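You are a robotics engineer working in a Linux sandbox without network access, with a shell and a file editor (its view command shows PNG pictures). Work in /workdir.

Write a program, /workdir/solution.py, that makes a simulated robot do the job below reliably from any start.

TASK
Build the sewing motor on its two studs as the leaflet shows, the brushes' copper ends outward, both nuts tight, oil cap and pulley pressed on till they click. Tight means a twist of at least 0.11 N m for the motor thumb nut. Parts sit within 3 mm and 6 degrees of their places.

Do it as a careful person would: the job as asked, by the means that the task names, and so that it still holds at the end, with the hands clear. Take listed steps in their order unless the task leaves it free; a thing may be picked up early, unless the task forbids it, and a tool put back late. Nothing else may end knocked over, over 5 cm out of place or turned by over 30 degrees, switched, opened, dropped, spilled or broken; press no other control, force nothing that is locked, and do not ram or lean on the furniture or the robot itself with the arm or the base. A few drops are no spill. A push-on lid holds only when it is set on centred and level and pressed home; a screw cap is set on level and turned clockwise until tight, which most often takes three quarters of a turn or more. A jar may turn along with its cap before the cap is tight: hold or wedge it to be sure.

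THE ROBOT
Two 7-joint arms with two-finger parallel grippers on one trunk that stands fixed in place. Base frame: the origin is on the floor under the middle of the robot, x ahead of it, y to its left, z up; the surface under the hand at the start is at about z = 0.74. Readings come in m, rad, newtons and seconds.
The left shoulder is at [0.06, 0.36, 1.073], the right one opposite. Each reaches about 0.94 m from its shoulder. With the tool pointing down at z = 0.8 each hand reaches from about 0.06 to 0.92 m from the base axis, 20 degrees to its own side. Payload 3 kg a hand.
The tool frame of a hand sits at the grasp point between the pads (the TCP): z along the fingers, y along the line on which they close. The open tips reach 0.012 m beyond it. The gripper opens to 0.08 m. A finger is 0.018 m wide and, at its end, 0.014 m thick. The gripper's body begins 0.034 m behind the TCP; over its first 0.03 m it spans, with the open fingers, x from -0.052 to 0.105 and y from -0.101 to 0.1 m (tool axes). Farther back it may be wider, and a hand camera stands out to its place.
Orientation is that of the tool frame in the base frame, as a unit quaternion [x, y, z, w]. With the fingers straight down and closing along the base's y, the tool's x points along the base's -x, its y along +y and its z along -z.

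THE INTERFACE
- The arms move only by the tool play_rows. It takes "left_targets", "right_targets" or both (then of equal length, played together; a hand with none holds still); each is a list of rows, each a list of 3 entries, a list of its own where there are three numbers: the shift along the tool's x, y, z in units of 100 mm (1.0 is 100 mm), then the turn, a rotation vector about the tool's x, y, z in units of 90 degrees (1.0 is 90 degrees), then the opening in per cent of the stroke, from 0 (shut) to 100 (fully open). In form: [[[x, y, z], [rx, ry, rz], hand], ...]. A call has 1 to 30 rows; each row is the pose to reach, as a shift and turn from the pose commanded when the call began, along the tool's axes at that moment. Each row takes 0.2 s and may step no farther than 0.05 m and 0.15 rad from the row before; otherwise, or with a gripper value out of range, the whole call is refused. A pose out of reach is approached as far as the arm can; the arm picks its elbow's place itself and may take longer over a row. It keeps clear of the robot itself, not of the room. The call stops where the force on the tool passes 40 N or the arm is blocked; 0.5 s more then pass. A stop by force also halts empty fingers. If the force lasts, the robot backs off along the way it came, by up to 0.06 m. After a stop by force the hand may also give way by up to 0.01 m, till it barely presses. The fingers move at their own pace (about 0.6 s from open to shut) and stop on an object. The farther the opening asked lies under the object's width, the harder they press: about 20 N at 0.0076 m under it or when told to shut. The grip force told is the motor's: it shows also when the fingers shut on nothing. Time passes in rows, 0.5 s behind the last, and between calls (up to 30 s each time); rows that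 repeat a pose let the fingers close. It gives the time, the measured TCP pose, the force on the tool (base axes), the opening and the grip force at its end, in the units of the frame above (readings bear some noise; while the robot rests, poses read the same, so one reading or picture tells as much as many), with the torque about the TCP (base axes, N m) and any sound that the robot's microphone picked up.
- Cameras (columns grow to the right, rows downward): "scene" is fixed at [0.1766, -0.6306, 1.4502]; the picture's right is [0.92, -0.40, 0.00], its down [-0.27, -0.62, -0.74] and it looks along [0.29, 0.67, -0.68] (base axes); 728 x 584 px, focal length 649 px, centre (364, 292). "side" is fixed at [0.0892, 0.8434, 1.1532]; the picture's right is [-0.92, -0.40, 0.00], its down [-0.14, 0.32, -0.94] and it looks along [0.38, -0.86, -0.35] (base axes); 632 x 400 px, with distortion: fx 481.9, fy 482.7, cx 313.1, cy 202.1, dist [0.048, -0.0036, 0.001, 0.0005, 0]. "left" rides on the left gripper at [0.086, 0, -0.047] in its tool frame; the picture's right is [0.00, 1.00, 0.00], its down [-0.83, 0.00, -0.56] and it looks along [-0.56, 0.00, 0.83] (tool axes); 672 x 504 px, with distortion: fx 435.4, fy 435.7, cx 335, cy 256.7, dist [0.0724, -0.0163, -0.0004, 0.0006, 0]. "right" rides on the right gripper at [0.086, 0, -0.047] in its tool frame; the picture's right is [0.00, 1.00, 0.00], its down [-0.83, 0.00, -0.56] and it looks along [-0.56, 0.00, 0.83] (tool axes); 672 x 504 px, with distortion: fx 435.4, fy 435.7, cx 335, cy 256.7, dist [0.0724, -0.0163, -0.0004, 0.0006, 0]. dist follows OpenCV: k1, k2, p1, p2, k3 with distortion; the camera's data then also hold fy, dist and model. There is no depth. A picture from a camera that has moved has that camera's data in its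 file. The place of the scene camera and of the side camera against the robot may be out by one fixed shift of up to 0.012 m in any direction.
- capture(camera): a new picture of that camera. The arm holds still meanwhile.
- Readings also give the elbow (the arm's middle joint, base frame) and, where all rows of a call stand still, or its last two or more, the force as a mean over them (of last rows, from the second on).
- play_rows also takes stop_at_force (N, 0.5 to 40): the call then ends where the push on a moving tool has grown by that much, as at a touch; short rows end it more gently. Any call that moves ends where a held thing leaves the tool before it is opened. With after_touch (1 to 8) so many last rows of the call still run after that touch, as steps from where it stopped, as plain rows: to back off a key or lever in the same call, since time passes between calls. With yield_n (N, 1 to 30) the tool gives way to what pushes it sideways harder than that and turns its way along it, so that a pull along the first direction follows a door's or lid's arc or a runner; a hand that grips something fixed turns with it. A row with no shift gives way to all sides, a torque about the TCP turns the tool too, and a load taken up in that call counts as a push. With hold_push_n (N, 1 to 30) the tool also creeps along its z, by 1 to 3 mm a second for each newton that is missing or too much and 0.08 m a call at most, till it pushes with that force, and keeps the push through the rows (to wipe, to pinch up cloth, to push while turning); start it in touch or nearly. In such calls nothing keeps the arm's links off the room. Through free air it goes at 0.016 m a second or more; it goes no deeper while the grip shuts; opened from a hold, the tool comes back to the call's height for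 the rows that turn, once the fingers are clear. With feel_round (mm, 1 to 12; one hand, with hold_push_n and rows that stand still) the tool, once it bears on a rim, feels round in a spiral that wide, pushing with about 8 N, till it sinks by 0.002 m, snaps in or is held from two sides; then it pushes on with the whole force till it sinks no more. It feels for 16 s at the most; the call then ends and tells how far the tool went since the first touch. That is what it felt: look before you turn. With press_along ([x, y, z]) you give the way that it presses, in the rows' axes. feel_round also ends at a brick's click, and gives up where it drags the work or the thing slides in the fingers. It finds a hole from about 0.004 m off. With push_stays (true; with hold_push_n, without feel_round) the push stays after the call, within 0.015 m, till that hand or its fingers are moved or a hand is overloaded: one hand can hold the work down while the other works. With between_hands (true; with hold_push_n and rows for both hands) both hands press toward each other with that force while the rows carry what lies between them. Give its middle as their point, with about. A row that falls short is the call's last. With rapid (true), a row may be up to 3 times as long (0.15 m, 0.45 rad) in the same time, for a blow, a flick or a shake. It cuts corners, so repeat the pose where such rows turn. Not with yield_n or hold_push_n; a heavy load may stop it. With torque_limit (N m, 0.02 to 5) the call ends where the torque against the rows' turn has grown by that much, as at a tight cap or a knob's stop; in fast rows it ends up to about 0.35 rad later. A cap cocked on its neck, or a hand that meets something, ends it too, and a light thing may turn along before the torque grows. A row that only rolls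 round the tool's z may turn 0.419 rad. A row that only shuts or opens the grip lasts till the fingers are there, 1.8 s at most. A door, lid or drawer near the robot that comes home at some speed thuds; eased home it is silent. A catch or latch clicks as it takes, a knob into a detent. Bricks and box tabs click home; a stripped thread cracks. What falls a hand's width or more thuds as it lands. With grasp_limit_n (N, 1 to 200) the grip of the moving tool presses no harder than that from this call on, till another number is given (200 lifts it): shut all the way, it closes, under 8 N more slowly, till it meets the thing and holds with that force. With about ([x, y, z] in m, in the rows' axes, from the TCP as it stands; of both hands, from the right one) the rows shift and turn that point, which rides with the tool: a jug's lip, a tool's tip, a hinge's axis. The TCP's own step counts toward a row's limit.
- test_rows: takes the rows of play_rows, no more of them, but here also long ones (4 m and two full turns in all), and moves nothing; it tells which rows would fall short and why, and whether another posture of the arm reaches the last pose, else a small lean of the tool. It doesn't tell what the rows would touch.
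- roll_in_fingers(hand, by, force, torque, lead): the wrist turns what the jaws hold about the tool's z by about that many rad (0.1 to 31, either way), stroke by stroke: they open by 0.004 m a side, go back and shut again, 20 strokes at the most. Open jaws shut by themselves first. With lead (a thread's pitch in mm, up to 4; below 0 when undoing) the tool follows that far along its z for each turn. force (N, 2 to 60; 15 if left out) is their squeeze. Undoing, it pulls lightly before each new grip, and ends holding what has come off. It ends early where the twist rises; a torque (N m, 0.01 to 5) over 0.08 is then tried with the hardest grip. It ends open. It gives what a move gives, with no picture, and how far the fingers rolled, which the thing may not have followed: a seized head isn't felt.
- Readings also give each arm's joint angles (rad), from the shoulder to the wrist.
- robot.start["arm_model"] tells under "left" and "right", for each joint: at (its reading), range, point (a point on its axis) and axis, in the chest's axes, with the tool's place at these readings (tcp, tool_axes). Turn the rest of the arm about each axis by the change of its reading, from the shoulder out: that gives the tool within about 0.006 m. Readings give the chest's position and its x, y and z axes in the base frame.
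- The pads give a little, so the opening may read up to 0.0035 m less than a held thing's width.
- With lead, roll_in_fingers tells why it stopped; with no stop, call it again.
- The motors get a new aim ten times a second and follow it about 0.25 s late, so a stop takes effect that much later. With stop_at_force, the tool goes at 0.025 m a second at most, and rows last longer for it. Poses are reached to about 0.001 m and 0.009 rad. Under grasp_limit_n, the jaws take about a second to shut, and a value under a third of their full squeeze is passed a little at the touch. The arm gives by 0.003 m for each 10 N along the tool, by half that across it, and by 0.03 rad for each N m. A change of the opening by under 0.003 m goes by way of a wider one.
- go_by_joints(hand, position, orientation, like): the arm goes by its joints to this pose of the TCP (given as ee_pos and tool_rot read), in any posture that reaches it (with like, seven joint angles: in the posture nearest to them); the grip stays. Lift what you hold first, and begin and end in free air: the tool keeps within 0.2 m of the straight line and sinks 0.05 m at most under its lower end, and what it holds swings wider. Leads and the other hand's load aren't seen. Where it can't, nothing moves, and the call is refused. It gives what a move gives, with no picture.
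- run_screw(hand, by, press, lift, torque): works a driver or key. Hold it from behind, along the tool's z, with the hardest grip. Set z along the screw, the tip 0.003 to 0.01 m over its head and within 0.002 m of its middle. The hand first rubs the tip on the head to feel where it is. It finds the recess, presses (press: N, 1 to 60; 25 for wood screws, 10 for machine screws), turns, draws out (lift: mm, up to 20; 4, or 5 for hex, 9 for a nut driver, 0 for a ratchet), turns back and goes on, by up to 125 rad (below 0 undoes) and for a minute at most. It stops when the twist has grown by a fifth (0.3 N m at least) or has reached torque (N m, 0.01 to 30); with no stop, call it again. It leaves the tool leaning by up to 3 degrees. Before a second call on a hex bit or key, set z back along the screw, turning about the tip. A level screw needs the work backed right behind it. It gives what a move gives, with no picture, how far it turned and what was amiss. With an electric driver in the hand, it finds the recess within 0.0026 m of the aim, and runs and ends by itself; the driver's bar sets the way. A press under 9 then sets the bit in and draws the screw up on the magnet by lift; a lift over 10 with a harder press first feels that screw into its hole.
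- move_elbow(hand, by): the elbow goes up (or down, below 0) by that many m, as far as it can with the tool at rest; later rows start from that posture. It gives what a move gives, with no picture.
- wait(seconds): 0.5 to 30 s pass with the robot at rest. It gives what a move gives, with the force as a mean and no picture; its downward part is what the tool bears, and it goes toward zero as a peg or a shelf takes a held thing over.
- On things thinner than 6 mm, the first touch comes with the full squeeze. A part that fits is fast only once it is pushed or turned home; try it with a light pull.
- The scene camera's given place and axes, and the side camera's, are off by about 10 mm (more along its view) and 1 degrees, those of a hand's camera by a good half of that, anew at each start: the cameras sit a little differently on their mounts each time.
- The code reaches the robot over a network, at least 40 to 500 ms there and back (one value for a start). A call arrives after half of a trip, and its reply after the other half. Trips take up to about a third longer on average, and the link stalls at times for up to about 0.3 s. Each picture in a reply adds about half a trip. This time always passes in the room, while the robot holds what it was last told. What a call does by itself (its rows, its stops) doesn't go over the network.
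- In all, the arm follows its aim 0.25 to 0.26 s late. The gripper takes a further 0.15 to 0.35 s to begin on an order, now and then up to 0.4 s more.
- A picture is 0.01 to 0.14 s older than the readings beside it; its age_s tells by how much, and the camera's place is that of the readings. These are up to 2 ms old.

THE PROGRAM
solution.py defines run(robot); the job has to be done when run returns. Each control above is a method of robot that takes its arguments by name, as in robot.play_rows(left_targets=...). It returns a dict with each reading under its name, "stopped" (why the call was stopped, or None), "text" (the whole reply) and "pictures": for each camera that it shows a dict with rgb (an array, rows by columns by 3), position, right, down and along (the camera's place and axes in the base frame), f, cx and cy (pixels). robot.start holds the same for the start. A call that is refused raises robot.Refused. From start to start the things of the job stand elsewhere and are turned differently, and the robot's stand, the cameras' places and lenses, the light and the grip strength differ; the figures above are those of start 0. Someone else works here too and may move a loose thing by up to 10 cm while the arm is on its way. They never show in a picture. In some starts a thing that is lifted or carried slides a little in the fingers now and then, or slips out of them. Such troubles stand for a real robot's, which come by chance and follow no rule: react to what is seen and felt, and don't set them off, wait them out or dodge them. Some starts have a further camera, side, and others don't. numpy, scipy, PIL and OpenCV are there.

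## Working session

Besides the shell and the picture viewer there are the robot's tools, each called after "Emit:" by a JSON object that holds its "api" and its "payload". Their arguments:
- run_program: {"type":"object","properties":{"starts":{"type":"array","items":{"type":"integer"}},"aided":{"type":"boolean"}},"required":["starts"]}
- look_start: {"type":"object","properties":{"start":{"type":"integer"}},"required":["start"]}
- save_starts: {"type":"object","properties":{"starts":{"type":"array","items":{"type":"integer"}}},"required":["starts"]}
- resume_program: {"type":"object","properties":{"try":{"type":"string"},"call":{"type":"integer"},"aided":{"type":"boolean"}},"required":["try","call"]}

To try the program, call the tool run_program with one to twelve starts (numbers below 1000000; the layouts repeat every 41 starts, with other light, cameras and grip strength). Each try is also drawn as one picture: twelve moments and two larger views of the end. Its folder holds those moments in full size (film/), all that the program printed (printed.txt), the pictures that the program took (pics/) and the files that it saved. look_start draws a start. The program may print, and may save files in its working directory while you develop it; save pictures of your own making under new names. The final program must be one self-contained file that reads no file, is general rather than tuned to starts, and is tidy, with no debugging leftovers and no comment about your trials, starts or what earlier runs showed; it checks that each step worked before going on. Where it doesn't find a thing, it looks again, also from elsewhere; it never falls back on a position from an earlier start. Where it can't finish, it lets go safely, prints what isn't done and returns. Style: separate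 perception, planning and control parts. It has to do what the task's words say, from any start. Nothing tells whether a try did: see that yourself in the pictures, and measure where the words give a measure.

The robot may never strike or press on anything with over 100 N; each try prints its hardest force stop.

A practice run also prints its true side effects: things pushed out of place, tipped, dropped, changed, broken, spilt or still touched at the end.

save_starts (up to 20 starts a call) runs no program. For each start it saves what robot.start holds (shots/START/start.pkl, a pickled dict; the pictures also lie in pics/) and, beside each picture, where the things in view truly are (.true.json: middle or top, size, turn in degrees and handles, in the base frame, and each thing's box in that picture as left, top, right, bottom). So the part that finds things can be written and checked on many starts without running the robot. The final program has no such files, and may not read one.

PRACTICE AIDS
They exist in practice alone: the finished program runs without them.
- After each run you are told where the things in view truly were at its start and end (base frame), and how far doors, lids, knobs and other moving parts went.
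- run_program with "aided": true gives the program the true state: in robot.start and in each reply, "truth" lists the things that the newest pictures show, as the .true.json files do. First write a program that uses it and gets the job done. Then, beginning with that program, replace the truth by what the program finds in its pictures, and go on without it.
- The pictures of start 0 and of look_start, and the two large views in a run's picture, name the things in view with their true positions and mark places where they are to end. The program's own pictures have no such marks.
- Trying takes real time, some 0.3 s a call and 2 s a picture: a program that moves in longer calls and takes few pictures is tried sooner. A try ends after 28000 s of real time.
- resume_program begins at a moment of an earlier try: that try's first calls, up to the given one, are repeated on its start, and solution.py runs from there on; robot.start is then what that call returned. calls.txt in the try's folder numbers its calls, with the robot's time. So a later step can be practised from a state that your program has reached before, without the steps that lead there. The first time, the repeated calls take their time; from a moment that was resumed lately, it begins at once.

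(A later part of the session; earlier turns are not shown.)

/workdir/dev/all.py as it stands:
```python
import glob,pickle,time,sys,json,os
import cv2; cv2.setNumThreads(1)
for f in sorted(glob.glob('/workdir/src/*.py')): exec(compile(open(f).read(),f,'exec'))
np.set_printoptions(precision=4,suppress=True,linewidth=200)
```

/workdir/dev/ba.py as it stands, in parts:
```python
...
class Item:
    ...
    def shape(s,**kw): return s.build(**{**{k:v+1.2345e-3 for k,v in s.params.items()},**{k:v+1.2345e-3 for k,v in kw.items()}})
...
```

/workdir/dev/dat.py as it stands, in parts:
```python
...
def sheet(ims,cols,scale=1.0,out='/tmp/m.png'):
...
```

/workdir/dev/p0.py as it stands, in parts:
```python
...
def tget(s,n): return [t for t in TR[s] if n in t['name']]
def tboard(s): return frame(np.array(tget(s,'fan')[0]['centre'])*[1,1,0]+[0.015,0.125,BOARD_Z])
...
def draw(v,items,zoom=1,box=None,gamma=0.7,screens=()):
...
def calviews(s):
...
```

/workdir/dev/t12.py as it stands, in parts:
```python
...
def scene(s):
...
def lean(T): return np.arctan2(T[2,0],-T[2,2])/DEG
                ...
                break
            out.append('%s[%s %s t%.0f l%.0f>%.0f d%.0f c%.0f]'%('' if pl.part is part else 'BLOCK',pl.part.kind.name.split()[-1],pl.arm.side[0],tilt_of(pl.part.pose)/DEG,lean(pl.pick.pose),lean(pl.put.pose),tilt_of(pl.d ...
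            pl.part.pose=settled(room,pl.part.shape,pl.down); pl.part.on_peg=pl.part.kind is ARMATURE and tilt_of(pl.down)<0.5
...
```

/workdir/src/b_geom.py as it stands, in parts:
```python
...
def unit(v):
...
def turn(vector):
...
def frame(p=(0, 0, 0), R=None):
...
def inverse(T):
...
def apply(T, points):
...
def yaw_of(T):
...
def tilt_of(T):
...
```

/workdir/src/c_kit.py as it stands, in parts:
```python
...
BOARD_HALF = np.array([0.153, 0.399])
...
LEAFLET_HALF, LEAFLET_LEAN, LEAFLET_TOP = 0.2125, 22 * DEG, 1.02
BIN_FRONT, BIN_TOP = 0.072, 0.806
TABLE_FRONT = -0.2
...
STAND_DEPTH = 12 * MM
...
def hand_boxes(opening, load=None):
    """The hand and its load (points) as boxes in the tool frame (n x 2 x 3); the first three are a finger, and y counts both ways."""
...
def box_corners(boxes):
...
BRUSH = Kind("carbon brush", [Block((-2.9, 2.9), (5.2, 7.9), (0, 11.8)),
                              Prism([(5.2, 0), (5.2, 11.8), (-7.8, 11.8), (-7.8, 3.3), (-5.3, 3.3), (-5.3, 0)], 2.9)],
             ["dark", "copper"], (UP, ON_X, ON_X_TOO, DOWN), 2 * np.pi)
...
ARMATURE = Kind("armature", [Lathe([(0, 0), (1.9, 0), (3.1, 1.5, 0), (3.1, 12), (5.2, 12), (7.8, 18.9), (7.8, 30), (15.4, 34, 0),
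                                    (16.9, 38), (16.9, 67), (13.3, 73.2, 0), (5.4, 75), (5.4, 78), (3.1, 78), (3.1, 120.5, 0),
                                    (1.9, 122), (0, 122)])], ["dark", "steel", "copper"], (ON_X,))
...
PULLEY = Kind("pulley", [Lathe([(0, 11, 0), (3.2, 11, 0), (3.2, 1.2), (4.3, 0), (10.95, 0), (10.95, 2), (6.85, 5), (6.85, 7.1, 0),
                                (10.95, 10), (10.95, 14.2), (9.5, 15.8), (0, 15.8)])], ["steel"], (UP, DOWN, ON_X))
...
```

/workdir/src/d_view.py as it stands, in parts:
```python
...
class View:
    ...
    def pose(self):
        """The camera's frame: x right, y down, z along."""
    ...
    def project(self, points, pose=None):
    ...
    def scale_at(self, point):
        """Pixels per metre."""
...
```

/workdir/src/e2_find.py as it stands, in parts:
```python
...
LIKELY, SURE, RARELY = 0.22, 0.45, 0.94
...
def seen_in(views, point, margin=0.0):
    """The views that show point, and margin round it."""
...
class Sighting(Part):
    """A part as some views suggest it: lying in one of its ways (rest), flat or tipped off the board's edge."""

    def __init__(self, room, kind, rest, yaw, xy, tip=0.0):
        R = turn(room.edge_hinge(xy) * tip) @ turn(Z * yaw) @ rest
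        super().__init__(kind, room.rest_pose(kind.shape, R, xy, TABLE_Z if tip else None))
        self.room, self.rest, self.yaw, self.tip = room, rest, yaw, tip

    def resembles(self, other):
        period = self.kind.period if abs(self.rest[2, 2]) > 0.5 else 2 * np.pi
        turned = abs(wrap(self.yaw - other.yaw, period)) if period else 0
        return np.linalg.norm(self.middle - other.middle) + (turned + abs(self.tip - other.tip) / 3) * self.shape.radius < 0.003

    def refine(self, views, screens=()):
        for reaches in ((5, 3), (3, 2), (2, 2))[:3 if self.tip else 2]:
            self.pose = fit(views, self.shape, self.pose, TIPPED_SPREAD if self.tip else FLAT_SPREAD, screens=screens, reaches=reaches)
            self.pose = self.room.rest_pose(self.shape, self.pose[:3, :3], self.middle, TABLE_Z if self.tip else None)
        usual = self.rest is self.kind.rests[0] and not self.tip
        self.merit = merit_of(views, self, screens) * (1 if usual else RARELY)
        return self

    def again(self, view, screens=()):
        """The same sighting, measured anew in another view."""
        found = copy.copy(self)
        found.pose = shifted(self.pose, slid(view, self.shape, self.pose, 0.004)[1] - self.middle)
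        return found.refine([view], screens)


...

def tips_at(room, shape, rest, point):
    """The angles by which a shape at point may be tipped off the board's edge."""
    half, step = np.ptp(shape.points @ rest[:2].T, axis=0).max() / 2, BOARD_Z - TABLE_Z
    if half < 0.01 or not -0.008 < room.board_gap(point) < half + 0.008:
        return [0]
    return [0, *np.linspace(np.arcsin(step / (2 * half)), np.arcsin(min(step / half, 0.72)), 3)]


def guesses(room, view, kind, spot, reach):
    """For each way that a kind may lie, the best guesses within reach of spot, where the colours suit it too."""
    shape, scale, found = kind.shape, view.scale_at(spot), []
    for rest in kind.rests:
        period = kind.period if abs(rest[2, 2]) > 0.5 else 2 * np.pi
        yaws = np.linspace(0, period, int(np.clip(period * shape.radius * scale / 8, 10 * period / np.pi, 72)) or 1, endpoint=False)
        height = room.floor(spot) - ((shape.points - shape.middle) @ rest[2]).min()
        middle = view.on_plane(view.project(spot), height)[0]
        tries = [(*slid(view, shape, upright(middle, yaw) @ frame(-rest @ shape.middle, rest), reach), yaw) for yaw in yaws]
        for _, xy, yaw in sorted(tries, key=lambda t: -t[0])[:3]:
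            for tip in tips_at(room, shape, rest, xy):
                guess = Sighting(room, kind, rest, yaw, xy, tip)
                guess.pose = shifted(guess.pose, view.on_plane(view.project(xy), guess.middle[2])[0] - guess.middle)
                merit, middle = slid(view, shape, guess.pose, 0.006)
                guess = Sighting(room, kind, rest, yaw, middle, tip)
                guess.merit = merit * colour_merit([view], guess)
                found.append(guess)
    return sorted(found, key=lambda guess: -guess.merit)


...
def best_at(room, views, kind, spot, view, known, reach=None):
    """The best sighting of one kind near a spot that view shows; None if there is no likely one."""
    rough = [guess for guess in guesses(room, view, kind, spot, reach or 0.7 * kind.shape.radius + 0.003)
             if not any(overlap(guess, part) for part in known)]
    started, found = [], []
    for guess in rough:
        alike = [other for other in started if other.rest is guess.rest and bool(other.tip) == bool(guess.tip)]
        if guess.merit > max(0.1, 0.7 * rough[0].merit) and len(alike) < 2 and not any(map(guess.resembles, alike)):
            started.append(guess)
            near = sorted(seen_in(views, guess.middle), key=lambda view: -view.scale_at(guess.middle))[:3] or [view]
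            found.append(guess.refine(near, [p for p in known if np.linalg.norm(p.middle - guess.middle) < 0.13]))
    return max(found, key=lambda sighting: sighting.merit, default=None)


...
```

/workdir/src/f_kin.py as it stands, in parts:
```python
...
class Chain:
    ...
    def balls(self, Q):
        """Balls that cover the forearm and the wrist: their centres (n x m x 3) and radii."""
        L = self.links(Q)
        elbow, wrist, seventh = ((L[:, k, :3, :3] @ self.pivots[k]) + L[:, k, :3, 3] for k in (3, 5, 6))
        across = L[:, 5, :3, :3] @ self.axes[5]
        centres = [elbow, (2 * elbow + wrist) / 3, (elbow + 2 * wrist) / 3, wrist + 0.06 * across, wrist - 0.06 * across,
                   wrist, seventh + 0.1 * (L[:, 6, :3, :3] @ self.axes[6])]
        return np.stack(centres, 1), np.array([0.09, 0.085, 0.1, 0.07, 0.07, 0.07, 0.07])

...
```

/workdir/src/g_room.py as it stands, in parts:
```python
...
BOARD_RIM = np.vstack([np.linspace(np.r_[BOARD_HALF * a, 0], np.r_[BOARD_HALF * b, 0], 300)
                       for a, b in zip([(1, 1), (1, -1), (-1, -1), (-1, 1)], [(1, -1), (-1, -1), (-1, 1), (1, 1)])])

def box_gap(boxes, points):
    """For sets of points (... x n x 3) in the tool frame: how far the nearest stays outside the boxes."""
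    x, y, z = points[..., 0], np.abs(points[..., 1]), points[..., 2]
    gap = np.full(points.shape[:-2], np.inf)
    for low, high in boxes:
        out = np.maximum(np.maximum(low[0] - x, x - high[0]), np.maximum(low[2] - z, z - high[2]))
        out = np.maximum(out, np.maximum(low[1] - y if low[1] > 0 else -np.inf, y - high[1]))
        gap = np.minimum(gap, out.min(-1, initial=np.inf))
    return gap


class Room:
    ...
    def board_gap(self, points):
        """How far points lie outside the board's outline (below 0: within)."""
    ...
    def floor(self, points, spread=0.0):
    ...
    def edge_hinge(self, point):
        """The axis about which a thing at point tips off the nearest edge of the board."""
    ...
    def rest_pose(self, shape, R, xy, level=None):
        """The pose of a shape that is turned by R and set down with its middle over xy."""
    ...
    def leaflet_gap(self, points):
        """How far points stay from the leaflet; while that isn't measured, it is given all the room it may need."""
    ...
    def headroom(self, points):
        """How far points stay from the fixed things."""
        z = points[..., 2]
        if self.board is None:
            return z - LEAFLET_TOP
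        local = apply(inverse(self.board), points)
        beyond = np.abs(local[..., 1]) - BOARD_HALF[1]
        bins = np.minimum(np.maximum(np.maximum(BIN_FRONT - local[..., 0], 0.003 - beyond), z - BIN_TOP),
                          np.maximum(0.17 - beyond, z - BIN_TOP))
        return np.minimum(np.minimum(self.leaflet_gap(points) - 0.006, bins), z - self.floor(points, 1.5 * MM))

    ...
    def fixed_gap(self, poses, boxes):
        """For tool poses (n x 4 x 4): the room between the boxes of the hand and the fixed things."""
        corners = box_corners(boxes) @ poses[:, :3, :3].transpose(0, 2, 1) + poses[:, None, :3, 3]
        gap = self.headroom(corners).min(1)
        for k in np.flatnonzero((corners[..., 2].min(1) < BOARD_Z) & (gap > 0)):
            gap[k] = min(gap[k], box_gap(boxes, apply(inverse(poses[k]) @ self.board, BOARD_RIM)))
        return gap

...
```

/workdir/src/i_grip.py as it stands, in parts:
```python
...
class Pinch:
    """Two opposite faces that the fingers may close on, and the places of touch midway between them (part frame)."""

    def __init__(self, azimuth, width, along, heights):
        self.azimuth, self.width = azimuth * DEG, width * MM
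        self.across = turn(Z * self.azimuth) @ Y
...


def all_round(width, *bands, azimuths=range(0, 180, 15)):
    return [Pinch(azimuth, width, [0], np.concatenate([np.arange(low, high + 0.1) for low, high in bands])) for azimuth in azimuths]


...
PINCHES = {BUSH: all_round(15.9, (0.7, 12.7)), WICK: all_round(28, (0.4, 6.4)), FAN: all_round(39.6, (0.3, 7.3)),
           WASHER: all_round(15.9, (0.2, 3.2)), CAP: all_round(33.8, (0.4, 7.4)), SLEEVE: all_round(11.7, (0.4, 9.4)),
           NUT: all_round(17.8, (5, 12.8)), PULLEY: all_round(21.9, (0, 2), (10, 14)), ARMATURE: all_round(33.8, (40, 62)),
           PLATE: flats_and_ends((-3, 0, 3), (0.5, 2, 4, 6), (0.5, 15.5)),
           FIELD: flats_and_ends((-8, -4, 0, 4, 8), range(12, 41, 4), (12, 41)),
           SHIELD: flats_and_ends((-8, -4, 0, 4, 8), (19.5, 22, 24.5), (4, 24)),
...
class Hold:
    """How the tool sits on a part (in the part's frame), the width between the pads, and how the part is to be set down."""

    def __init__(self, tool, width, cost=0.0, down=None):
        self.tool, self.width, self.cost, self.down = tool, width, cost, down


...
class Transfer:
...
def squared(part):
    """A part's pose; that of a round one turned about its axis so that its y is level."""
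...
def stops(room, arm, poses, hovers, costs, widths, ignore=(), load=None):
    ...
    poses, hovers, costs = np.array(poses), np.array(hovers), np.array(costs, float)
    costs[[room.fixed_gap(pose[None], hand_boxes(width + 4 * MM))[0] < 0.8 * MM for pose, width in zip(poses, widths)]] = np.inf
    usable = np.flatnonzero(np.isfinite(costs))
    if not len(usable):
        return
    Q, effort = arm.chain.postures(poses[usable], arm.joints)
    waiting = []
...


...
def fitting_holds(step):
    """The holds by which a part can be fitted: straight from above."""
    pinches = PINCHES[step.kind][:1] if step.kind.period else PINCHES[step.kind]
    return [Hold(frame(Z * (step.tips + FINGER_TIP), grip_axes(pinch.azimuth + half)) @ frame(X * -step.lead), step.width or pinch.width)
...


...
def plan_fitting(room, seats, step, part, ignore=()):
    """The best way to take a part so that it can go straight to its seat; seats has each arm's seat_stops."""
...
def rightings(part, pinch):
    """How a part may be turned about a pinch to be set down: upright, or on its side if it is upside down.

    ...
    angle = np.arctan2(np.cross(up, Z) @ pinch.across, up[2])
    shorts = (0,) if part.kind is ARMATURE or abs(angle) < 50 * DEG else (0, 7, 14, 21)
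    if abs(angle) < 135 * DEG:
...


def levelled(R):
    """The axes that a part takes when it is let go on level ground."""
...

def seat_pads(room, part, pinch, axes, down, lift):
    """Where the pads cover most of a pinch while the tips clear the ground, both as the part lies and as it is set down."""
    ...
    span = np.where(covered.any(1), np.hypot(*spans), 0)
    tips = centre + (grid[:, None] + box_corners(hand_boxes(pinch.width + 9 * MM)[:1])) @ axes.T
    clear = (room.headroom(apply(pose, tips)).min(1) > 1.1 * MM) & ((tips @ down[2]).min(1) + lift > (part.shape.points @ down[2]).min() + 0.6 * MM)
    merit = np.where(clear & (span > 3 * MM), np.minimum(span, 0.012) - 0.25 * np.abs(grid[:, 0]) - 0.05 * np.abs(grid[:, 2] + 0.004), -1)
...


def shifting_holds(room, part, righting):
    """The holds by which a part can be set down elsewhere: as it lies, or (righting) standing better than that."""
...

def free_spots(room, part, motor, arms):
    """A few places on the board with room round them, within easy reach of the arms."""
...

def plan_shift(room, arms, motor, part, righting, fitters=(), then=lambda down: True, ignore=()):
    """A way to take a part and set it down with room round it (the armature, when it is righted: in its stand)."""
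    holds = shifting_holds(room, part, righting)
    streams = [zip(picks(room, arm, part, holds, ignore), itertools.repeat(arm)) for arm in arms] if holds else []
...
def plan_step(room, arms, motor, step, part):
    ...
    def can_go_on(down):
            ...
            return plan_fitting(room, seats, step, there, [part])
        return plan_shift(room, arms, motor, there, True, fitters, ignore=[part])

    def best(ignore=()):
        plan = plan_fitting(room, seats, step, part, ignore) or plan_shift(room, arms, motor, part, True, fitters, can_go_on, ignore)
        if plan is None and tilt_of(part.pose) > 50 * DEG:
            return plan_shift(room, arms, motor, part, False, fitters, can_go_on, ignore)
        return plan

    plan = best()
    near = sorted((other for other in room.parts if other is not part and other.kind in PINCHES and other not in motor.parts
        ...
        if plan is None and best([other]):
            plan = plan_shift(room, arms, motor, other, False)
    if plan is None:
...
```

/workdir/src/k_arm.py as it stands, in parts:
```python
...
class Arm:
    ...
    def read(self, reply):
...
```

```bash
cd /workdir; export OMP_NUM_THREADS=1 OPENBLAS_NUM_THREADS=1; python - <<'E'
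p='src/f_kin.py'; s=open(p).read()
s=s.replace("elbow, wrist, seventh = ((L[:, k, :3, :3] @ self.pivots[k]) + L[:, k, :3, 3] for k in (3, 5, 6))","elbow, wrist = ((L[:, k, :3, :3] @ self.pivots[k]) + L[:, k, :3, 3] for k in (3, 5))")
s=s.replace("wrist, seventh + 0.1 * (L[:, 6, :3, :3] @ self.axes[6])]","wrist, (L[:, 6] @ self.tool @ [0, 0, -0.2, 1])[:, :3]]")
open(p,'w').write(s)
E
cat > dev/t18.py <<'E'
exec(open('/workdir/dev/t12.py').read().split("if __name__")[0])
def detail(room,T,w):
    boxes=hand_boxes(w); C=apply(T,box_corners(boxes)); z=C[:,2]
    local=apply(inverse(room.board),C); beyond=np.abs(local[:,1])-BOARD_HALF[1]
    bins=np.maximum(np.maximum(BIN_FRONT-local[:,0],0.003-beyond),z-BIN_TOP)
    return 'leaf %.1f(box%d) bin %.1f(box%d) floor %.1f rim %.1f'%(1e3*(room.leaflet_gap(C).min()-0.006),room.leaflet_gap(C).argmin()//8%len(boxes),1e3*bins.min(),bins.argmin()//8%len(boxes),1e3*(z-room.floor(C,1.5*MM)).min(),1e3*box_gap(boxes,apply(inverse(T)@room.board,BOARD_RIM)))
for a in sys.argv[1:]:
    s,name,k,mode=a.split(':'); room,motor,arms=scene(int(s)); st=[x for x in STEPS if name in x.name][0]
    part=[p for p in room.parts if p.kind is st.kind][int(k)]
    holds=fitting_holds(st) if mode=='f' else shifting_holds(room,part,mode=='r')
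    print(a,apply(inverse(room.board),part.middle),'leaflet',apply(inverse(room.board),room.leaflet[:3,3]),yaw_of(room.leaflet)/DEG)
    for h in holds[::1+len(holds)//14]:
        T=squared(part)@h.tool; print('  lean %3.0f head %4.0f z %.1f'%(lean(T),yaw_of(T)/DEG,1e3*(T[2,3]-BOARD_Z)),detail(room,T,h.width+4*MM))
E
python dev/t18.py 44:arma:0:l 44:nut:1:f 47:"first brush":0:f 48:nut:1:f 49:"first brush":0:r 61:plate:0:r
```

```text
44:arma:0:l [0.0941 0.3212 0.0169] leaflet [ 0.1958  0.0712 -0.012 ] 3.0
  lean  -0 head   -7 z 20.9 leaf 0.6(box6) bin -1.1(box3) floor 8.7 rim 29.9
  lean -12 head   -7 z 20.8 leaf -6.0(box6) bin -6.7(box3) floor 6.9 rim 30.4
  lean -29 head   -7 z 20.4 leaf -8.8(box6) bin -16.1(box3) floor 5.1 rim 27.5
  lean   0 head  173 z 20.9 leaf 43.4(box4) bin -1.1(box3) floor 8.7 rim 29.9
  lean -12 head  173 z 20.8 leaf 55.3(box4) bin -6.7(box3) floor 6.9 rim 27.6
  lean -29 head  173 z 20.4 leaf 62.4(box0) bin -8.2(box3) floor 5.1 rim 26.8
  lean  39 head  173 z 20.0 leaf -20.4(box9) bin -15.8(box3) floor 4.5 rim 21.7
44:nut:1:f [ 0.1653 -0.3337 -0.005 ] leaflet [ 0.1958  0.0712 -0.012 ] 3.0
  lean  -0 head   -1 z 5.0 leaf 78.8(box3) bin -17.0(box3) floor 4.8 rim 2.3
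  lean  -0 head   14 z 5.0 leaf 77.8(box3) bin -17.0(box3) floor -7.2 rim -2.3
  lean  -0 head   29 z 5.0 leaf 82.9(box3) bin -17.0(box3) floor -7.2 rim -5.8
  lean  -0 head   44 z 5.0 leaf 96.9(box6) bin -17.0(box3) floor -7.2 rim -6.4
  lean  -0 head   59 z 5.0 leaf 80.4(box6) bin -5.2(box3) floor -7.2 rim -5.5
  lean  -0 head   74 z 5.0 leaf 71.0(box6) bin 10.2(box4) floor -7.2 rim -3.6
  lean   0 head   89 z 5.0 leaf 70.6(box6) bin 12.9(box4) floor -7.2 rim -1.6
  lean   0 head  104 z 5.0 leaf 75.0(box5) bin 10.4(box4) floor -7.2 rim -3.3
  lean   0 head  119 z 5.0 leaf 96.3(box5) bin -2.0(box3) floor -7.2 rim -5.0
  lean   0 head  134 z 5.0 leaf 98.9(box3) bin -17.0(box3) floor -7.2 rim -6.4
  lean   0 head  149 z 5.0 leaf 85.3(box3) bin -17.0(box3) floor -7.2 rim -6.5
  lean   0 head  164 z 5.0 leaf 78.5(box3) bin -17.0(box3) floor -7.2 rim -2.8
47:first brush:0:f [0.0521 0.3113 0.0059] leaflet [ 0.1938 -0.0153 -0.012 ] 1.0
  lean   0 head   -4 z 17.5 leaf 83.2(box6) bin -4.5(box3) floor 5.3 rim 47.7
  lean  -0 head  176 z 17.5 leaf 97.0(box4) bin -4.5(box3) floor 5.3 rim 47.8
48:nut:1:f [-0.0088 -0.4212 -0.005 ] leaflet [ 0.2175 -0.0004 -0.012 ] -4.5
  lean   0 head   -0 z 5.0 leaf 173.4(box9) bin 1.0(box5) floor -7.2 rim -3.2
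  lean   0 head   15 z 5.0 leaf 165.1(box6) bin 1.0(box5) floor -7.2 rim -3.7
  lean   0 head   30 z 5.0 leaf 140.5(box6) bin 4.8(box5) floor -7.2 rim -3.1
  lean   0 head   45 z 5.0 leaf 132.5(box6) bin -8.8(box3) floor -7.2 rim -1.8
  lean   0 head   60 z 5.0 leaf 140.0(box5) bin -17.0(box3) floor -7.2 rim 1.0
  lean   0 head   75 z 5.0 leaf 163.6(box5) bin -17.0(box3) floor 4.8 rim 5.3
  lean   0 head   90 z 5.0 leaf 173.4(box9) bin -17.0(box3) floor 4.8 rim 11.6
  lean   0 head  105 z 5.0 leaf 162.7(box3) bin -14.9(box3) floor 4.8 rim 5.4
  lean   0 head  120 z 5.0 leaf 141.2(box3) bin 12.5(box3) floor -7.2 rim 1.1
  lean   0 head  135 z 5.0 leaf 144.2(box3) bin 28.5(box4) floor -7.2 rim -1.7
  lean   0 head  150 z 5.0 leaf 135.1(box3) bin 23.7(box4) floor -7.2 rim -3.1
  lean   0 head  165 z 5.0 leaf 152.0(box3) bin 22.7(box4) floor -7.2 rim -3.8
49:first brush:0:r [-0.1717  0.355  -0.0061] leaflet [ 0.1995  0.021  -0.012 ] 0.0
  lean  -0 head -153 z 1.5 leaf 295.9(box3) bin 177.3(box9) floor 1.3 rim 2.1
  lean -12 head -153 z 3.3 leaf 306.3(box3) bin 188.5(box3) floor 1.4 rim 3.9
  lean -29 head -153 z 7.4 leaf 316.2(box3) bin 196.4(box3) floor 1.3 rim 0.6
  lean  39 head -153 z 4.6 leaf 229.2(box9) bin 73.3(box9) floor 1.2 rim -0.6
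  lean   0 head   27 z 1.5 leaf 267.6(box6) bin 137.9(box6) floor 1.3 rim 2.1
  lean -12 head   27 z 3.5 leaf 248.5(box6) bin 120.1(box6) floor 1.6 rim 1.2
  lean -29 head   27 z 4.4 leaf 225.8(box6) bin 100.1(box9) floor -4.2 rim -3.0
  lean  39 head   27 z 4.6 leaf 319.2(box3) bin 191.2(box5) floor 1.1 rim -0.9
  lean  15 head  -63 z 10.5 leaf 268.7(box3) bin 144.7(box3) floor 1.2 rim -0.7
  lean  39 head  -63 z 5.0 leaf 276.8(box3) bin 154.8(box3) floor 1.5 rim -0.9
  lean -20 head  117 z 9.5 leaf 270.5(box3) bin 146.7(box3) floor 1.3 rim -0.9
61:plate:0:r [-0.155   0.3191 -0.0018] leaflet [ 0.2104  0.0359 -0.012 ] 6.5
  lean  30 head    2 z 7.6 leaf 282.7(box5) bin 160.5(box6) floor 1.5 rim -3.8
  lean  39 head    3 z 6.7 leaf 293.9(box0) bin 178.6(box5) floor 2.9 rim -3.6
```

```bash
cd /workdir; export OMP_NUM_THREADS=1 OPENBLAS_NUM_THREADS=1; cat > dev/t18.py <<'E'
exec(open('/workdir/dev/p0.py').read())
print(tget(61,'plate'), apply(inverse(tboard(61)),tget(61,'plate')[0]['centre']))
print(tget(47,'brush')); print(tget(49,'carbon'))
ims=[]
for s,p in ((61,[0.27,0.359,0.75]),(47,[0.319,0.248,0.746]),(49,[0.303,0.395,0.746])):
    cams,V=calviews(s); p=np.array(p)
    near=sorted(seen_in(V,p,0.01),key=lambda v:-v.scale_at(p))[:3]
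    for v in near:
        r=int(v.scale_at(p)*(0.06 if s==61 else 0.025)); ims.append(cv2.resize(draw(v,[],1,(v.project(p),r)),(400,400),interpolation=cv2.INTER_CUBIC))
    while len(ims)%3: ims.append(ims[-1]*0)
sheet(ims,3)
E
python dev/t18.py
```

```text
[{'name': 'brush plate', 'centre': [0.272, 0.359, 0.76], 'size': [0.068, 0.054, 0.016], 'yaw': -178.0, 'tilt': 0, 'foot_top_z': [0.752, 0.768]}] [-0.153  0.319  0.008]
[{'name': 'brush plate', 'centre': [0.386, 0.339, 0.76], 'size': [0.068, 0.054, 0.016], 'yaw': 176.0, 'tilt': 0, 'foot_top_z': [0.752, 0.768]}, {'name': 'carbon brush', 'centre': [0.527, 0.302, 0.758], 'size': [0.006, 0.016, 0.012], 'yaw': -4.0, 'tilt': 0, 'foot_top_z': [0.752, 0.764]}, {'name': 'carbon brush', 'centre': [0.321, 0.252, 0.758], 'size': [0.006, 0.016, 0.012], 'yaw': -37.0, 'tilt': 0, 'foot_top_z': [0.752, 0.764]}]
[{'name': 'carbon brush', 'centre': [0.304, 0.395, 0.746], 'size': [0.006, 0.016, 0.012], 'yaw': 28.0, 'tilt': 0, 'foot_top_z': [0.74, 0.752]}, {'name': 'carbon brush', 'centre': [0.455, 0.358, 0.758], 'size': [0.006, 0.016, 0.012], 'yaw': -156.0, 'tilt': 0, 'foot_top_z': [0.752, 0.764]}]
```

View /tmp/m.png

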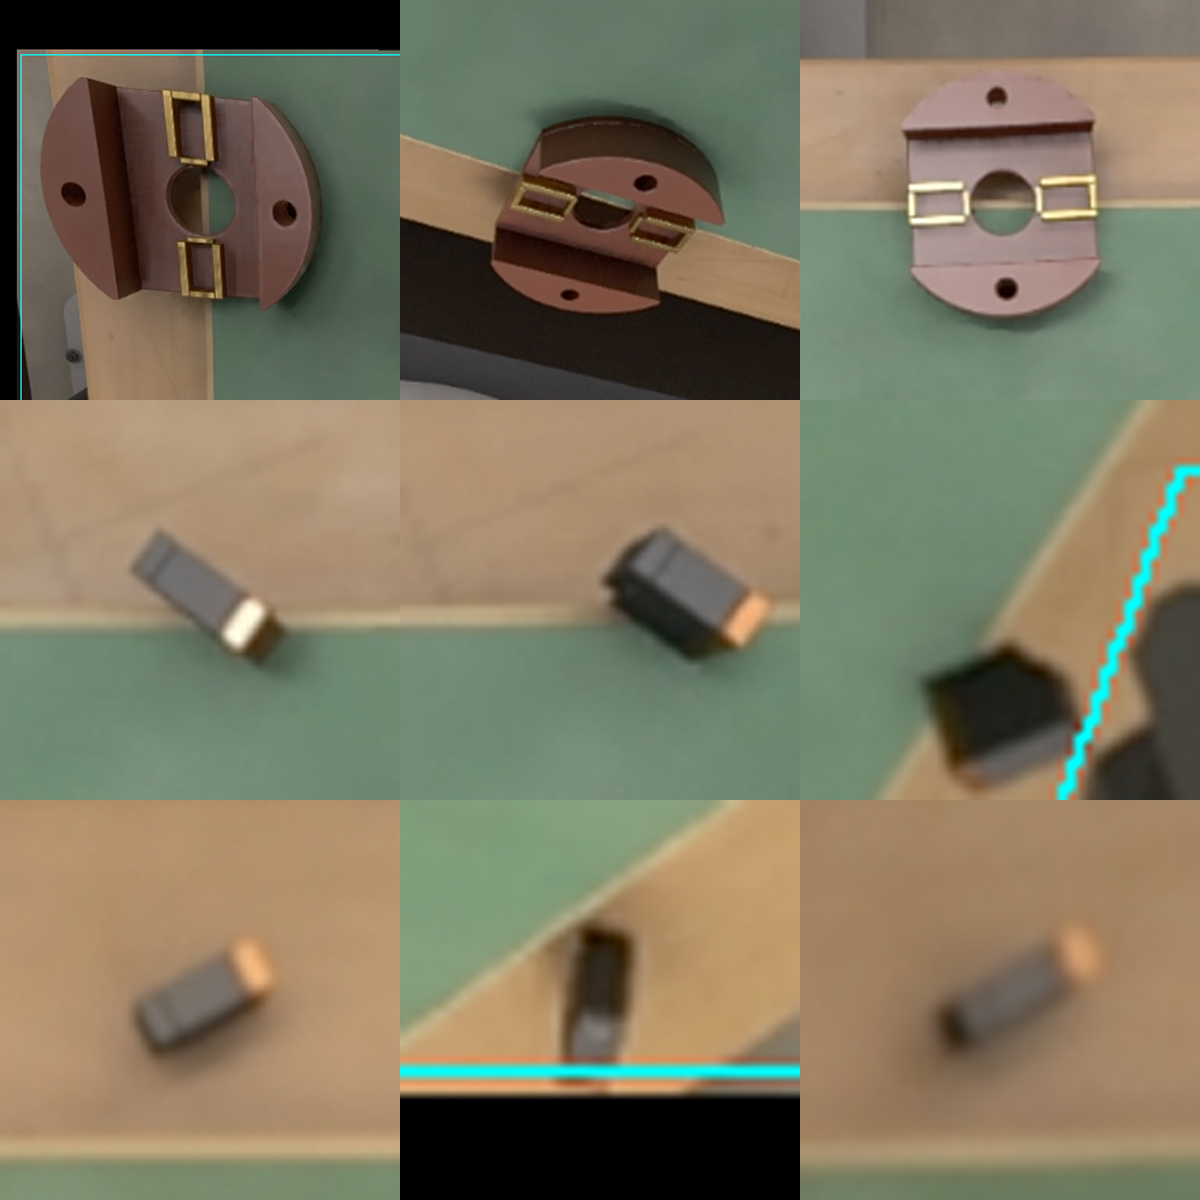

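```bash
cd /workdir; export OMP_NUM_THREADS=1 OPENBLAS_NUM_THREADS=1; python - <<'E'
p='src/e2_find.py'; s=open(p).read()
s=s.replace('''    """A part as some views suggest it: lying in one of its ways (rest), flat or tipped off the board's edge."""

    def __init__(self, room, kind, rest, yaw, xy, tip=0.0):
        R = turn(room.edge_hinge(xy) * tip) @ turn(Z * yaw) @ rest
        super().__init__(kind, room.rest_pose(kind.shape, R, xy, TABLE_Z if tip else None))
        self.room, self.rest, self.yaw, self.tip = room, rest, yaw, tip
''','''    """A part as some views suggest it: lying in one of its ways (rest) on a level, flat or tipped off the board's edge."""

    def __init__(self, room, kind, rest, yaw, xy, level, tip):
        R = turn(room.edge_hinge(xy) * tip) @ turn(Z * yaw) @ rest
        super().__init__(kind, room.rest_pose(kind.shape, R, xy, level))
        self.room, self.rest, self.yaw, self.level, self.tip = room, rest, yaw, level, tip

    def can_rest(self):
        """Whether it neither floats beside the board nor sinks into it."""
        if self.level == BOARD_Z:
            return self.room.board_gap(self.middle) < 0.005
        points = apply(self.pose, self.shape.skin)
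        return np.minimum(-self.room.board_gap(points), BOARD_Z - points[:, 2]).max() < 0.0025
''')
s=s.replace("self.middle, TABLE_Z if self.tip else None)","self.middle, self.level)")
s=s.replace("* (1 if usual else RARELY)","* (1 if usual else RARELY) * (1 if self.can_rest() else 0.6)")
a=s.index("def tips_at"); b=s.index("def guesses")
s=s[:a]+'''def levels_at(room, shape, rest, point):
    """The levels on which a shape near point may rest, each with an angle by which it is tipped off the board's edge."""
    half, step = np.ptp(shape.points @ rest[:2].T, axis=0).max() / 2, BOARD_Z - TABLE_Z
    gap = room.board_gap(point)
    levels = [(BOARD_Z, 0)] * bool(gap < 0.014) + [(TABLE_Z, 0)] * bool(gap > -0.008)
    if half > 0.01 and -0.008 < gap < half + 0.008:
        levels += [(TABLE_Z, tip) for tip in np.linspace(np.arcsin(step / (2 * half)), np.arcsin(min(step / half, 0.72)), 3)]
    return levels


'''+s[b:]
s=s.replace('''            for tip in tips_at(room, shape, rest, xy):
                guess = Sighting(room, kind, rest, yaw, xy, tip)''','''            for level, tip in levels_at(room, shape, rest, xy):
                guess = Sighting(room, kind, rest, yaw, xy, level, tip)''')
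s=s.replace("guess = Sighting(room, kind, rest, yaw, middle, tip)","guess = Sighting(room, kind, rest, yaw, middle, level, tip)")
s=s.replace("alike = [other for other in started if other.rest is guess.rest and bool(other.tip) == bool(guess.tip)]","alike = [other for other in started if other.rest is guess.rest and (other.level, bool(other.tip)) == (guess.level, bool(guess.tip))]")
open(p,'w').write(s)

p='src/c_kit.py'; s=open(p).read()
s=s.replace("BIN_FRONT, BIN_TOP = 0.072, 0.806","BIN_FRONT, BIN_SIDE, BIN_TOP = 0.075, 0.405, 0.8005"); open(p,'w').write(s)

p='src/g_room.py'; s=open(p).read()
a=s.index("BOARD_RIM"); b=s.index("def box_gap")
s=s[:a]+'''def polyline(*corners):
    return np.vstack([np.linspace(a, b, int(np.linalg.norm(np.subtract(a, b)) / 0.002)) for a, b in zip(corners, corners[1:])])


# The upper edges of the board and of the bins at its ends, in the board's frame.
RIMS = np.vstack([polyline(*[(*BOARD_HALF * corner, 0) for corner in [(1, 1), (1, -1), (-1, -1), (-1, 1), (1, 1)]])]
                 + [polyline(*[(BIN_FRONT + x, s * (BIN_SIDE + y), BIN_TOP - BOARD_Z) for x, y in [(0.25, 0), (0.01, 0), (0, 0.01), (0, 0.25)]])
                    for s in (1, -1)])


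'''+s[b:]
a=s.index("        beyond = np.abs(local[..., 1])"); b=s.index("        return np.minimum(np.minimum(self.leaflet_gap")
s=s[:a]+'''        beyond = np.abs(local[..., 1]) - BIN_SIDE
        within = np.minimum(local[..., 0] - BIN_FRONT, beyond)
        bins = np.minimum(np.maximum(-within, z - BIN_TOP - np.clip(within - 0.025, 0, 0.04)), np.maximum(0.16 - beyond, z - BIN_TOP))
'''+s[b:]
s=s.replace('''        for k in np.flatnonzero((corners[..., 2].min(1) < BOARD_Z) & (gap > 0)):
            gap[k] = min(gap[k], box_gap(boxes, apply(inverse(poses[k]) @ self.board, BOARD_RIM)))''','''        for k in np.flatnonzero((corners[..., 2].min(1) < BIN_TOP + 0.02) & (gap > 0)):
            rims = apply(inverse(poses[k]) @ self.board, RIMS)
            gap[k] = min(gap[k], box_gap(boxes, rims[(np.abs(rims).max(1) < 0.21) & (rims[:, 2] < 0.04)]))''')
s=s.replace('''def box_gap(boxes, points):
    """For sets of points (... x n x 3) in the tool frame: how far the nearest stays outside the boxes."""
    x, y, z = points[..., 0], np.abs(points[..., 1]), points[..., 2]
    gap = np.full(points.shape[:-2], np.inf)
    for low, high in boxes:
        out = np.maximum(np.maximum(low[0] - x, x - high[0]), np.maximum(low[2] - z, z - high[2]))
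        out = np.maximum(out, np.maximum(low[1] - y if low[1] > 0 else -np.inf, y - high[1]))
        gap = np.minimum(gap, out.min(-1, initial=np.inf))
    return gap
''','''def box_gap(boxes, points):
    """How far the nearest of the points (tool frame) stays outside the boxes."""
    x, y, z = points[:, 0], np.abs(points[:, 1]), points[:, 2]
    (x0, y0, z0), (x1, y1, z1) = boxes.astype(points.dtype).transpose(1, 2, 0)[..., None]
    out = np.maximum(np.maximum(x0 - x, x - x1), np.maximum(z0 - z, z - z1))
    return np.maximum(out, np.maximum(np.where(y0 > 0, y0, -1) - y, y - y1)).min(initial=np.inf)
''')
open(p,'w').write(s)

p='src/i_grip.py'; s=open(p).read()
s=s.replace('''    def __init__(self, azimuth, width, along, heights):
        self.azimuth, self.width = azimuth * DEG, width * MM''','''    def __init__(self, azimuth, width, along, heights, cost=0):
        self.azimuth, self.width, self.cost = azimuth * DEG, width * MM, cost''')
s=s.replace('''def all_round(width, *bands, azimuths=range(0, 180, 15)):
    return [Pinch(azimuth, width, [0], np.concatenate([np.arange(low, high + 0.1) for low, high in bands])) for azimuth in azimuths]''','''def all_round(width, *bands, azimuths=range(0, 180, 15), cost=0):
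    heights = np.concatenate([np.arange(low, high + 0.1) for low, high in bands])
    return [Pinch(azimuth, width, [0], heights, cost) for azimuth in azimuths]''')
s=s.replace(''' PULLEY: all_round(21.9, (0, 2), (10, 14)), ARMATURE: all_round(33.8, (40, 62)),''',''' PULLEY: all_round(21.9, (0, 2), (10, 14)),
           ARMATURE: all_round(33.8, (40, 62)) + all_round(6.2, (82, 100), azimuths=[0], cost=6) + all_round(6.2, (102, 120), azimuths=[0], cost=9),''')
s=s.replace("pinches = PINCHES[step.kind][:1] if step.kind.period else PINCHES[step.kind]","pinches = PINCHES[step.kind][:1] if step.kind.period else [pinch for pinch in PINCHES[step.kind] if not pinch.cost]")
s=s.replace("def seat_pads(room, part, pinch, axes, down, lift):","def seat_pads(room, part, pinch, width, axes, down, lift):")
s=s.replace("box_corners(hand_boxes(pinch.width + 9 * MM)[:1])","box_corners(hand_boxes(width + 6 * MM)[:1])")
s=s.replace("> 1.1 * MM) & ((tips @","> 1.0 * MM) & ((tips @")
a=s.index("def shifting_holds"); b=s.index("def free_spots")
s=s[:a]+'''def shifting_holds(room, part, righting, askew):
    """The holds by which a part can be set down elsewhere: as it lies, or (righting) standing better than that.

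    With askew, the fingers meet the part at a slant, as they have to in tight places.
    """
    holds, R = [], squared(part)[:3, :3]
    in_stand = righting and part.kind is ARMATURE
    skews = [(0, 0)]
    if askew:
        skews = [(12, 0), (-12, 0)] + [(0, a) for a in (15, -15, 30, -30) if part.kind is BRUSH or abs(R[2, 2]) < 0.5]
    leans = (0, -14, 20) if askew else (0, 15, -12, -20, -29, 30, 39, 47)
    for pinch, (roll, twist), sign in itertools.product(PINCHES[part.kind], np.array(skews) * DEG, (1, -1)):
        y = sign * pinch.across
        level = abs(R[2] @ y)
        if level > (0.47 if part.kind.period else 0.03):
            continue
        z = unit(-R[2] + (R[2] @ y) * y)
        square = np.c_[np.cross(y, z), y, z] @ turn(Z * twist) @ turn(X * roll)
        width = pinch.width + min(np.ptp(part.shape.points @ z), 0.016) * np.sin(abs(roll)) + 0.016 * np.sin(abs(twist))
        for lean in np.array(leans) * DEG:
            axes = square @ turn(Y * lean)
            for down, cost in rightings(part, pinch) if righting else [(levelled(R), 0)]:
                put_lean = np.arctan2((down @ axes)[2, 0], -(down @ axes)[2, 2])
                if -(50 if in_stand else 30.5) * DEG < put_lean < (79 if in_stand else 48.5) * DEG:
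                    tool, grip_cost = seat_pads(room, part, pinch, width, axes, down, STAND_DEPTH if in_stand else 0)
                    cost += grip_cost + pinch.cost + 2 * (lean ** 2 + put_lean ** 2 + level) + 4 * abs(twist)
                    if cost < np.inf and box_gap(hand_boxes(width)[3:], apply(inverse(tool), part.shape.points)) > 0.003:
                        holds.append(Hold(tool, width, cost, down, askew))
    return holds


'''+s[b:]
s=s.replace('''    def __init__(self, tool, width, cost=0.0, down=None):
        self.tool, self.width, self.cost, self.down = tool, width, cost, down''','''    def __init__(self, tool, width, cost=0.0, down=None, askew=False):
        self.tool, self.width, self.cost, self.down, self.askew = tool, width, cost, down, askew''')
s=s.replace("def plan_shift(room, arms, motor, part, righting, fitters=(), then=lambda down: True, ignore=()):","def plan_shift(room, arms, motor, part, righting, askew=False, fitters=(), then=lambda down: True, ignore=()):")
s=s.replace("holds = shifting_holds(room, part, righting)","holds = shifting_holds(room, part, righting, askew)")
s=s.replace("plan_shift(room, arms, motor, there, True, fitters, ignore=[part])","plan_shift(room, arms, motor, there, True, fitters=fitters, ignore=[part])")
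a=s.index("    def best(ignore"); b=s.index("    plan = best()")
s=s[:a]+'''    def best(ignore=()):
        plan = plan_fitting(room, seats, step, part, ignore)
        for righting, askew in [(True, False)] * bool(tilt_of(part.pose) > 50 * DEG) + [(False, False), (False, True)]:
            plan = plan or plan_shift(room, arms, motor, part, righting, askew, fitters, can_go_on, ignore)
        return plan

'''+s[b:]
s=s.replace("plan = plan_shift(room, arms, motor, other, False)","plan = plan_shift(room, arms, motor, other, False) or plan_shift(room, arms, motor, other, False, True)")
s=s.replace('''    shorts = (0,) if part.kind is ARMATURE or abs(angle) < 50 * DEG else (0, 7, 14, 21)''','''    shorts = (0,) if part.kind is ARMATURE else (0, 7, 14, 21)''')
s=s.replace('''    costs[[room.fixed_gap(pose[None], hand_boxes(width + 4 * MM))[0] < 0.8 * MM for pose, width in zip(poses, widths)]] = np.inf
''','''    for width in set(widths):
        alike = np.flatnonzero(np.array(widths) == width)
        costs[alike[room.fixed_gap(poses[alike], hand_boxes(width + 4 * MM)) < 0.8 * MM]] = np.inf
''')
open(p,'w').write(s)
p='dev/t12.py'; s=open(p).read()
s=s.replace("out.append('%s[%s %s t%.0f l%.0f>%.0f d%.0f c%.0f]'%('' if pl.part is part else 'BLOCK',","out.append('%s[%s %s t%.0f l%.0f>%.0f d%.0f c%.0f]'%(('' if pl.part is part else 'BLOCK')+'SKEW'*pl.hold.askew+'SHAFT'*(pl.part.kind is ARMATURE and pl.hold.width<0.02),")
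open(p,'w').write(s)
E
cat dev/t8.py dev/r8.sh; python -m cProfile -s cumtime dev/t12.py 42 45 | head -50
```

```text
exec(open('/workdir/dev/p0.py').read())
NAME={'lower':BASE,'bearing':BUSH,'brush plate':PLATE,'carbon':BRUSH,'field':FIELD,'upper':SHIELD,'cap':CAP,'armature':ARMATURE}
def kind_of(t): return next((NAME[n] for n in NAME if n in t['name']),None)
def setup(s):
    cams,V=calviews(s); W=[v for v in V if v.tag=='mid']
    room=Room(); room.board=tboard(s); room.leaflet=find_leaflet([v for v in V if v.tag in('high','mid')],room.board); balance_colours(W)
    known=[Part(BASE,CAL[s]['base'])]+[Part(k,room.board@frame(np.array(p)*MM)) for k,p in PEGS]
    return room,V,W,known
def tall(W):
    out=[]
    for v in W:
        for t in v.truth:
            if kind_of(t) and not any(u['name']==t['name'] and np.linalg.norm(np.array(u['centre'])-t['centre'])<.003 for u in out): out.append(t)
    return out
def lab(c,TT):
    u=min(TT,key=lambda u:np.linalg.norm(c.middle[:2]-u['centre'][:2])); d=np.linalg.norm(c.middle[:2]-u['centre'][:2])*1000
    r=[r is c.rest for r in c.kind.rests].index(True); n=c.kind.name.split()[-1]
    if c.kind in(NUT,PULLEY): return '%s %.2f r%d%s%s'%(n,c.merit,r,'t' if c.tip else '',' ON '+u['name'] if d<8 else '')
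    tl=tilt_of(c.pose)/DEG
    ok=kind_of(u) is c.kind and d<2.5 and abs(tl-u['tilt'])<3.5
    return '%s %.2f'%(n,c.merit) if ok else '**%s %.2f r%d tilt%.0f (%s d%.0f t%d)'%(n,c.merit,r,tl,u['name'],d,u['tilt'])
if __name__=='__main__':
  out={}
  for s in range(*map(int,sys.argv[1:])):
    room,V,W,known=setup(s); TT=tall(W); t=time.time()
    F=find_parts(room,W,LOOSE,known)
    print(s,'%.0fs'%(time.time()-t),len(F),', '.join(lab(c,TT) for c in F),flush=True)
    out[s]=[(c.kind.name,c.pose,c.merit,[r is c.rest for r in c.kind.rests].index(True)) for c in F]
  pickle.dump(out,open(f'/tmp/found{sys.argv[1]}.pkl','wb'))
export OMP_NUM_THREADS=1 OPENBLAS_NUM_THREADS=1; rm -f /tmp/found*.pkl; (timeout 1500 python dev/t8.py 41 61 > /tmp/a.txt 2>&1 &  timeout 1500 python dev/t8.py 61 81 > /tmp/b.txt 2>&1; wait); cat /tmp/a.txt /tmp/b.txt | sed -E 's/( (stack|armature|shield|plate|cap|bush|brush) 0\.[4-9][0-9],?)//g; s/ (nut|pulley) 0\.[4-9][0-9] r0,?( |$)/ /g; s/ (nut|pulley) 0\.[4-9][0-9] r0,?( |$)/ /g'
         1233521 function calls (1215018 primitive calls) in 6.457 seconds

   Ordered by: cumulative time

   ncalls  tottime  percall  cumtime  percall filename:lineno(function)
       72    0.019    0.000    6.558    0.091 __init__.py:1(<module>)
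    541/1    0.027    0.000    6.464    6.464 {built-in method builtins.exec}
        1    0.001    0.001    6.464    6.464 t12.py:1(<module>)
        8    0.000    0.000    3.753    0.469 i_grip.py:258(plan_step)
      107    0.016    0.000    3.295    0.031 i_grip.py:67(stops)
  129/128    0.000    0.000    2.867    0.022 {built-in method builtins.next}
        1    0.002    0.002    2.690    2.690 <string>:1(<module>)
        8    0.000    0.000    2.497    0.312 i_grip.py:271(best)
    648/9    0.027    0.000    2.489    0.277 <frozen importlib._bootstrap>:1349(_find_and_load)
    646/9    0.014    0.000    2.488    0.276 <frozen importlib._bootstrap>:1304(_find_and_load_unlocked)
    619/9    0.011    0.000    2.472    0.275 <frozen importlib._bootstrap>:911(_load_unlocked)
    506/9    0.008    0.000    2.471    0.275 <frozen importlib._bootstrap_external>:1017(exec_module)
  1526/19    0.011    0.000    2.460    0.129 <frozen importlib._bootstrap>:480(_call_with_frames_removed)
   524/31    0.006    0.000    2.153    0.069 <frozen importlib._bootstrap>:1398(_handle_fromlist)
      114    0.378    0.003    2.107    0.018 f_kin.py:41(solve)
   511/82    0.005    0.000    1.708    0.021 {built-in method builtins.__import__}
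    29/24    0.001    0.000    1.703    0.071 __init__.py:71(import_module)
    29/24    0.000    0.000    1.702    0.071 <frozen importlib._bootstrap>:1383(_gcd_import)
        1    0.000    0.000    1.697    1.697 a_head.py:1(<module>)
       10    0.001    0.000    1.646    0.165 i_grip.py:131(plan_fitting)
7548/4891    0.013    0.000    1.578    0.000 {built-in method builtins.hasattr}
      7/2    0.000    0.000    1.569    0.784 __init__.py:129(__getattr__)
       54    0.010    0.000    1.361    0.025 f_kin.py:85(postures)
       16    0.001    0.000    1.253    0.078 i_grip.py:112(seat_stops)
        2    0.001    0.000    1.180    0.590 _support_alternative_backends.py:1(<module>)
        2    0.000    0.000    1.036    0.518 i_grip.py:246(plan_shift)
     1877    0.256    0.000    0.893    0.000 b_geom.py:16(turn_vector)
       60    0.002    0.000    0.788    0.013 f_kin.py:96(follows)
      108    0.172    0.002    0.628    0.006 g_room.py:93(parts_gap)
        1    0.001    0.001    0.582    0.582 _ndimage_api.py:1(<module>)
      506    0.025    0.000    0.565    0.001 <frozen importlib._bootstrap_external>:1090(get_code)
        1    0.001    0.001    0.544    0.544 _array_api.py:1(<module>)
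        1    0.000    0.000    0.524    0.524 _interpolation.py:1(<module>)
  619/610    0.006    0.000    0.454    0.001 <frozen importlib._bootstrap>:806(module_from_spec)
        9    0.000    0.000    0.441    0.049 __init__.py:707(__getattr__)
    91/88    0.002    0.000    0.399    0.005 <frozen importlib._bootstrap_external>:1315(create_module)
        2    0.007    0.003    0.396    0.198 i_grip.py:181(shifting_holds)
    91/88    0.359    0.004    0.393    0.004 {built-in method _imp.create_dynamic}
        1    0.000    0.000    0.387    0.387 _orthogonal.py:1(<module>)
     1234    0.332    0.000    0.357    0.000 g_room.py:17(box_gap)
      168    0.049    0.000    0.354    0.002 g_room.py:84(fixed_gap)
        2    0.001    0.001    0.354    0.177 i_grip.py:230(plan_put)
       44    0.098    0.002    0.340    0.008 i_grip.py:166(seat_pads)
        2    0.000    0.000    0.293    0.147 __config__.py:1(<module>)
     1866    0.257    0.000    0.281    0.000 f_kin.py:27(links)
```

```bash
cd /workdir; export OMP_NUM_THREADS=1 OPENBLAS_NUM_THREADS=1; python dev/t12.py 42 43 2>&1 | tail
```

```text
Traceback (most recent call last):
  File "/workdir/dev/t12.py", line 27, in <module>
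    out.append('%s[%s %s t%.0f l%.0f>%.0f d%.0f c%.0f]'%(('' if pl.part is part else 'BLOCK')+'SKEW'*pl.hold.askew+'SHAFT'*(pl.part.kind is ARMATURE and pl.hold.width<0.02),pl.part.kind.name.split()[-1],pl.arm.side[0],tilt_of(pl.part.pose)/DEG,lean(pl.pick.pose),lean(pl.put.pose),tilt_of(pl.down)/DEG,pl.pick.cost))
                                                                                                                   ~~~~~~~^^~~~~~~~~~~~~~~~~~~~~~~~~~~~~~~~~~~~~~~~~~~~~~~~~
TypeError: can't multiply sequence by non-int of type 'numpy.bool'
```

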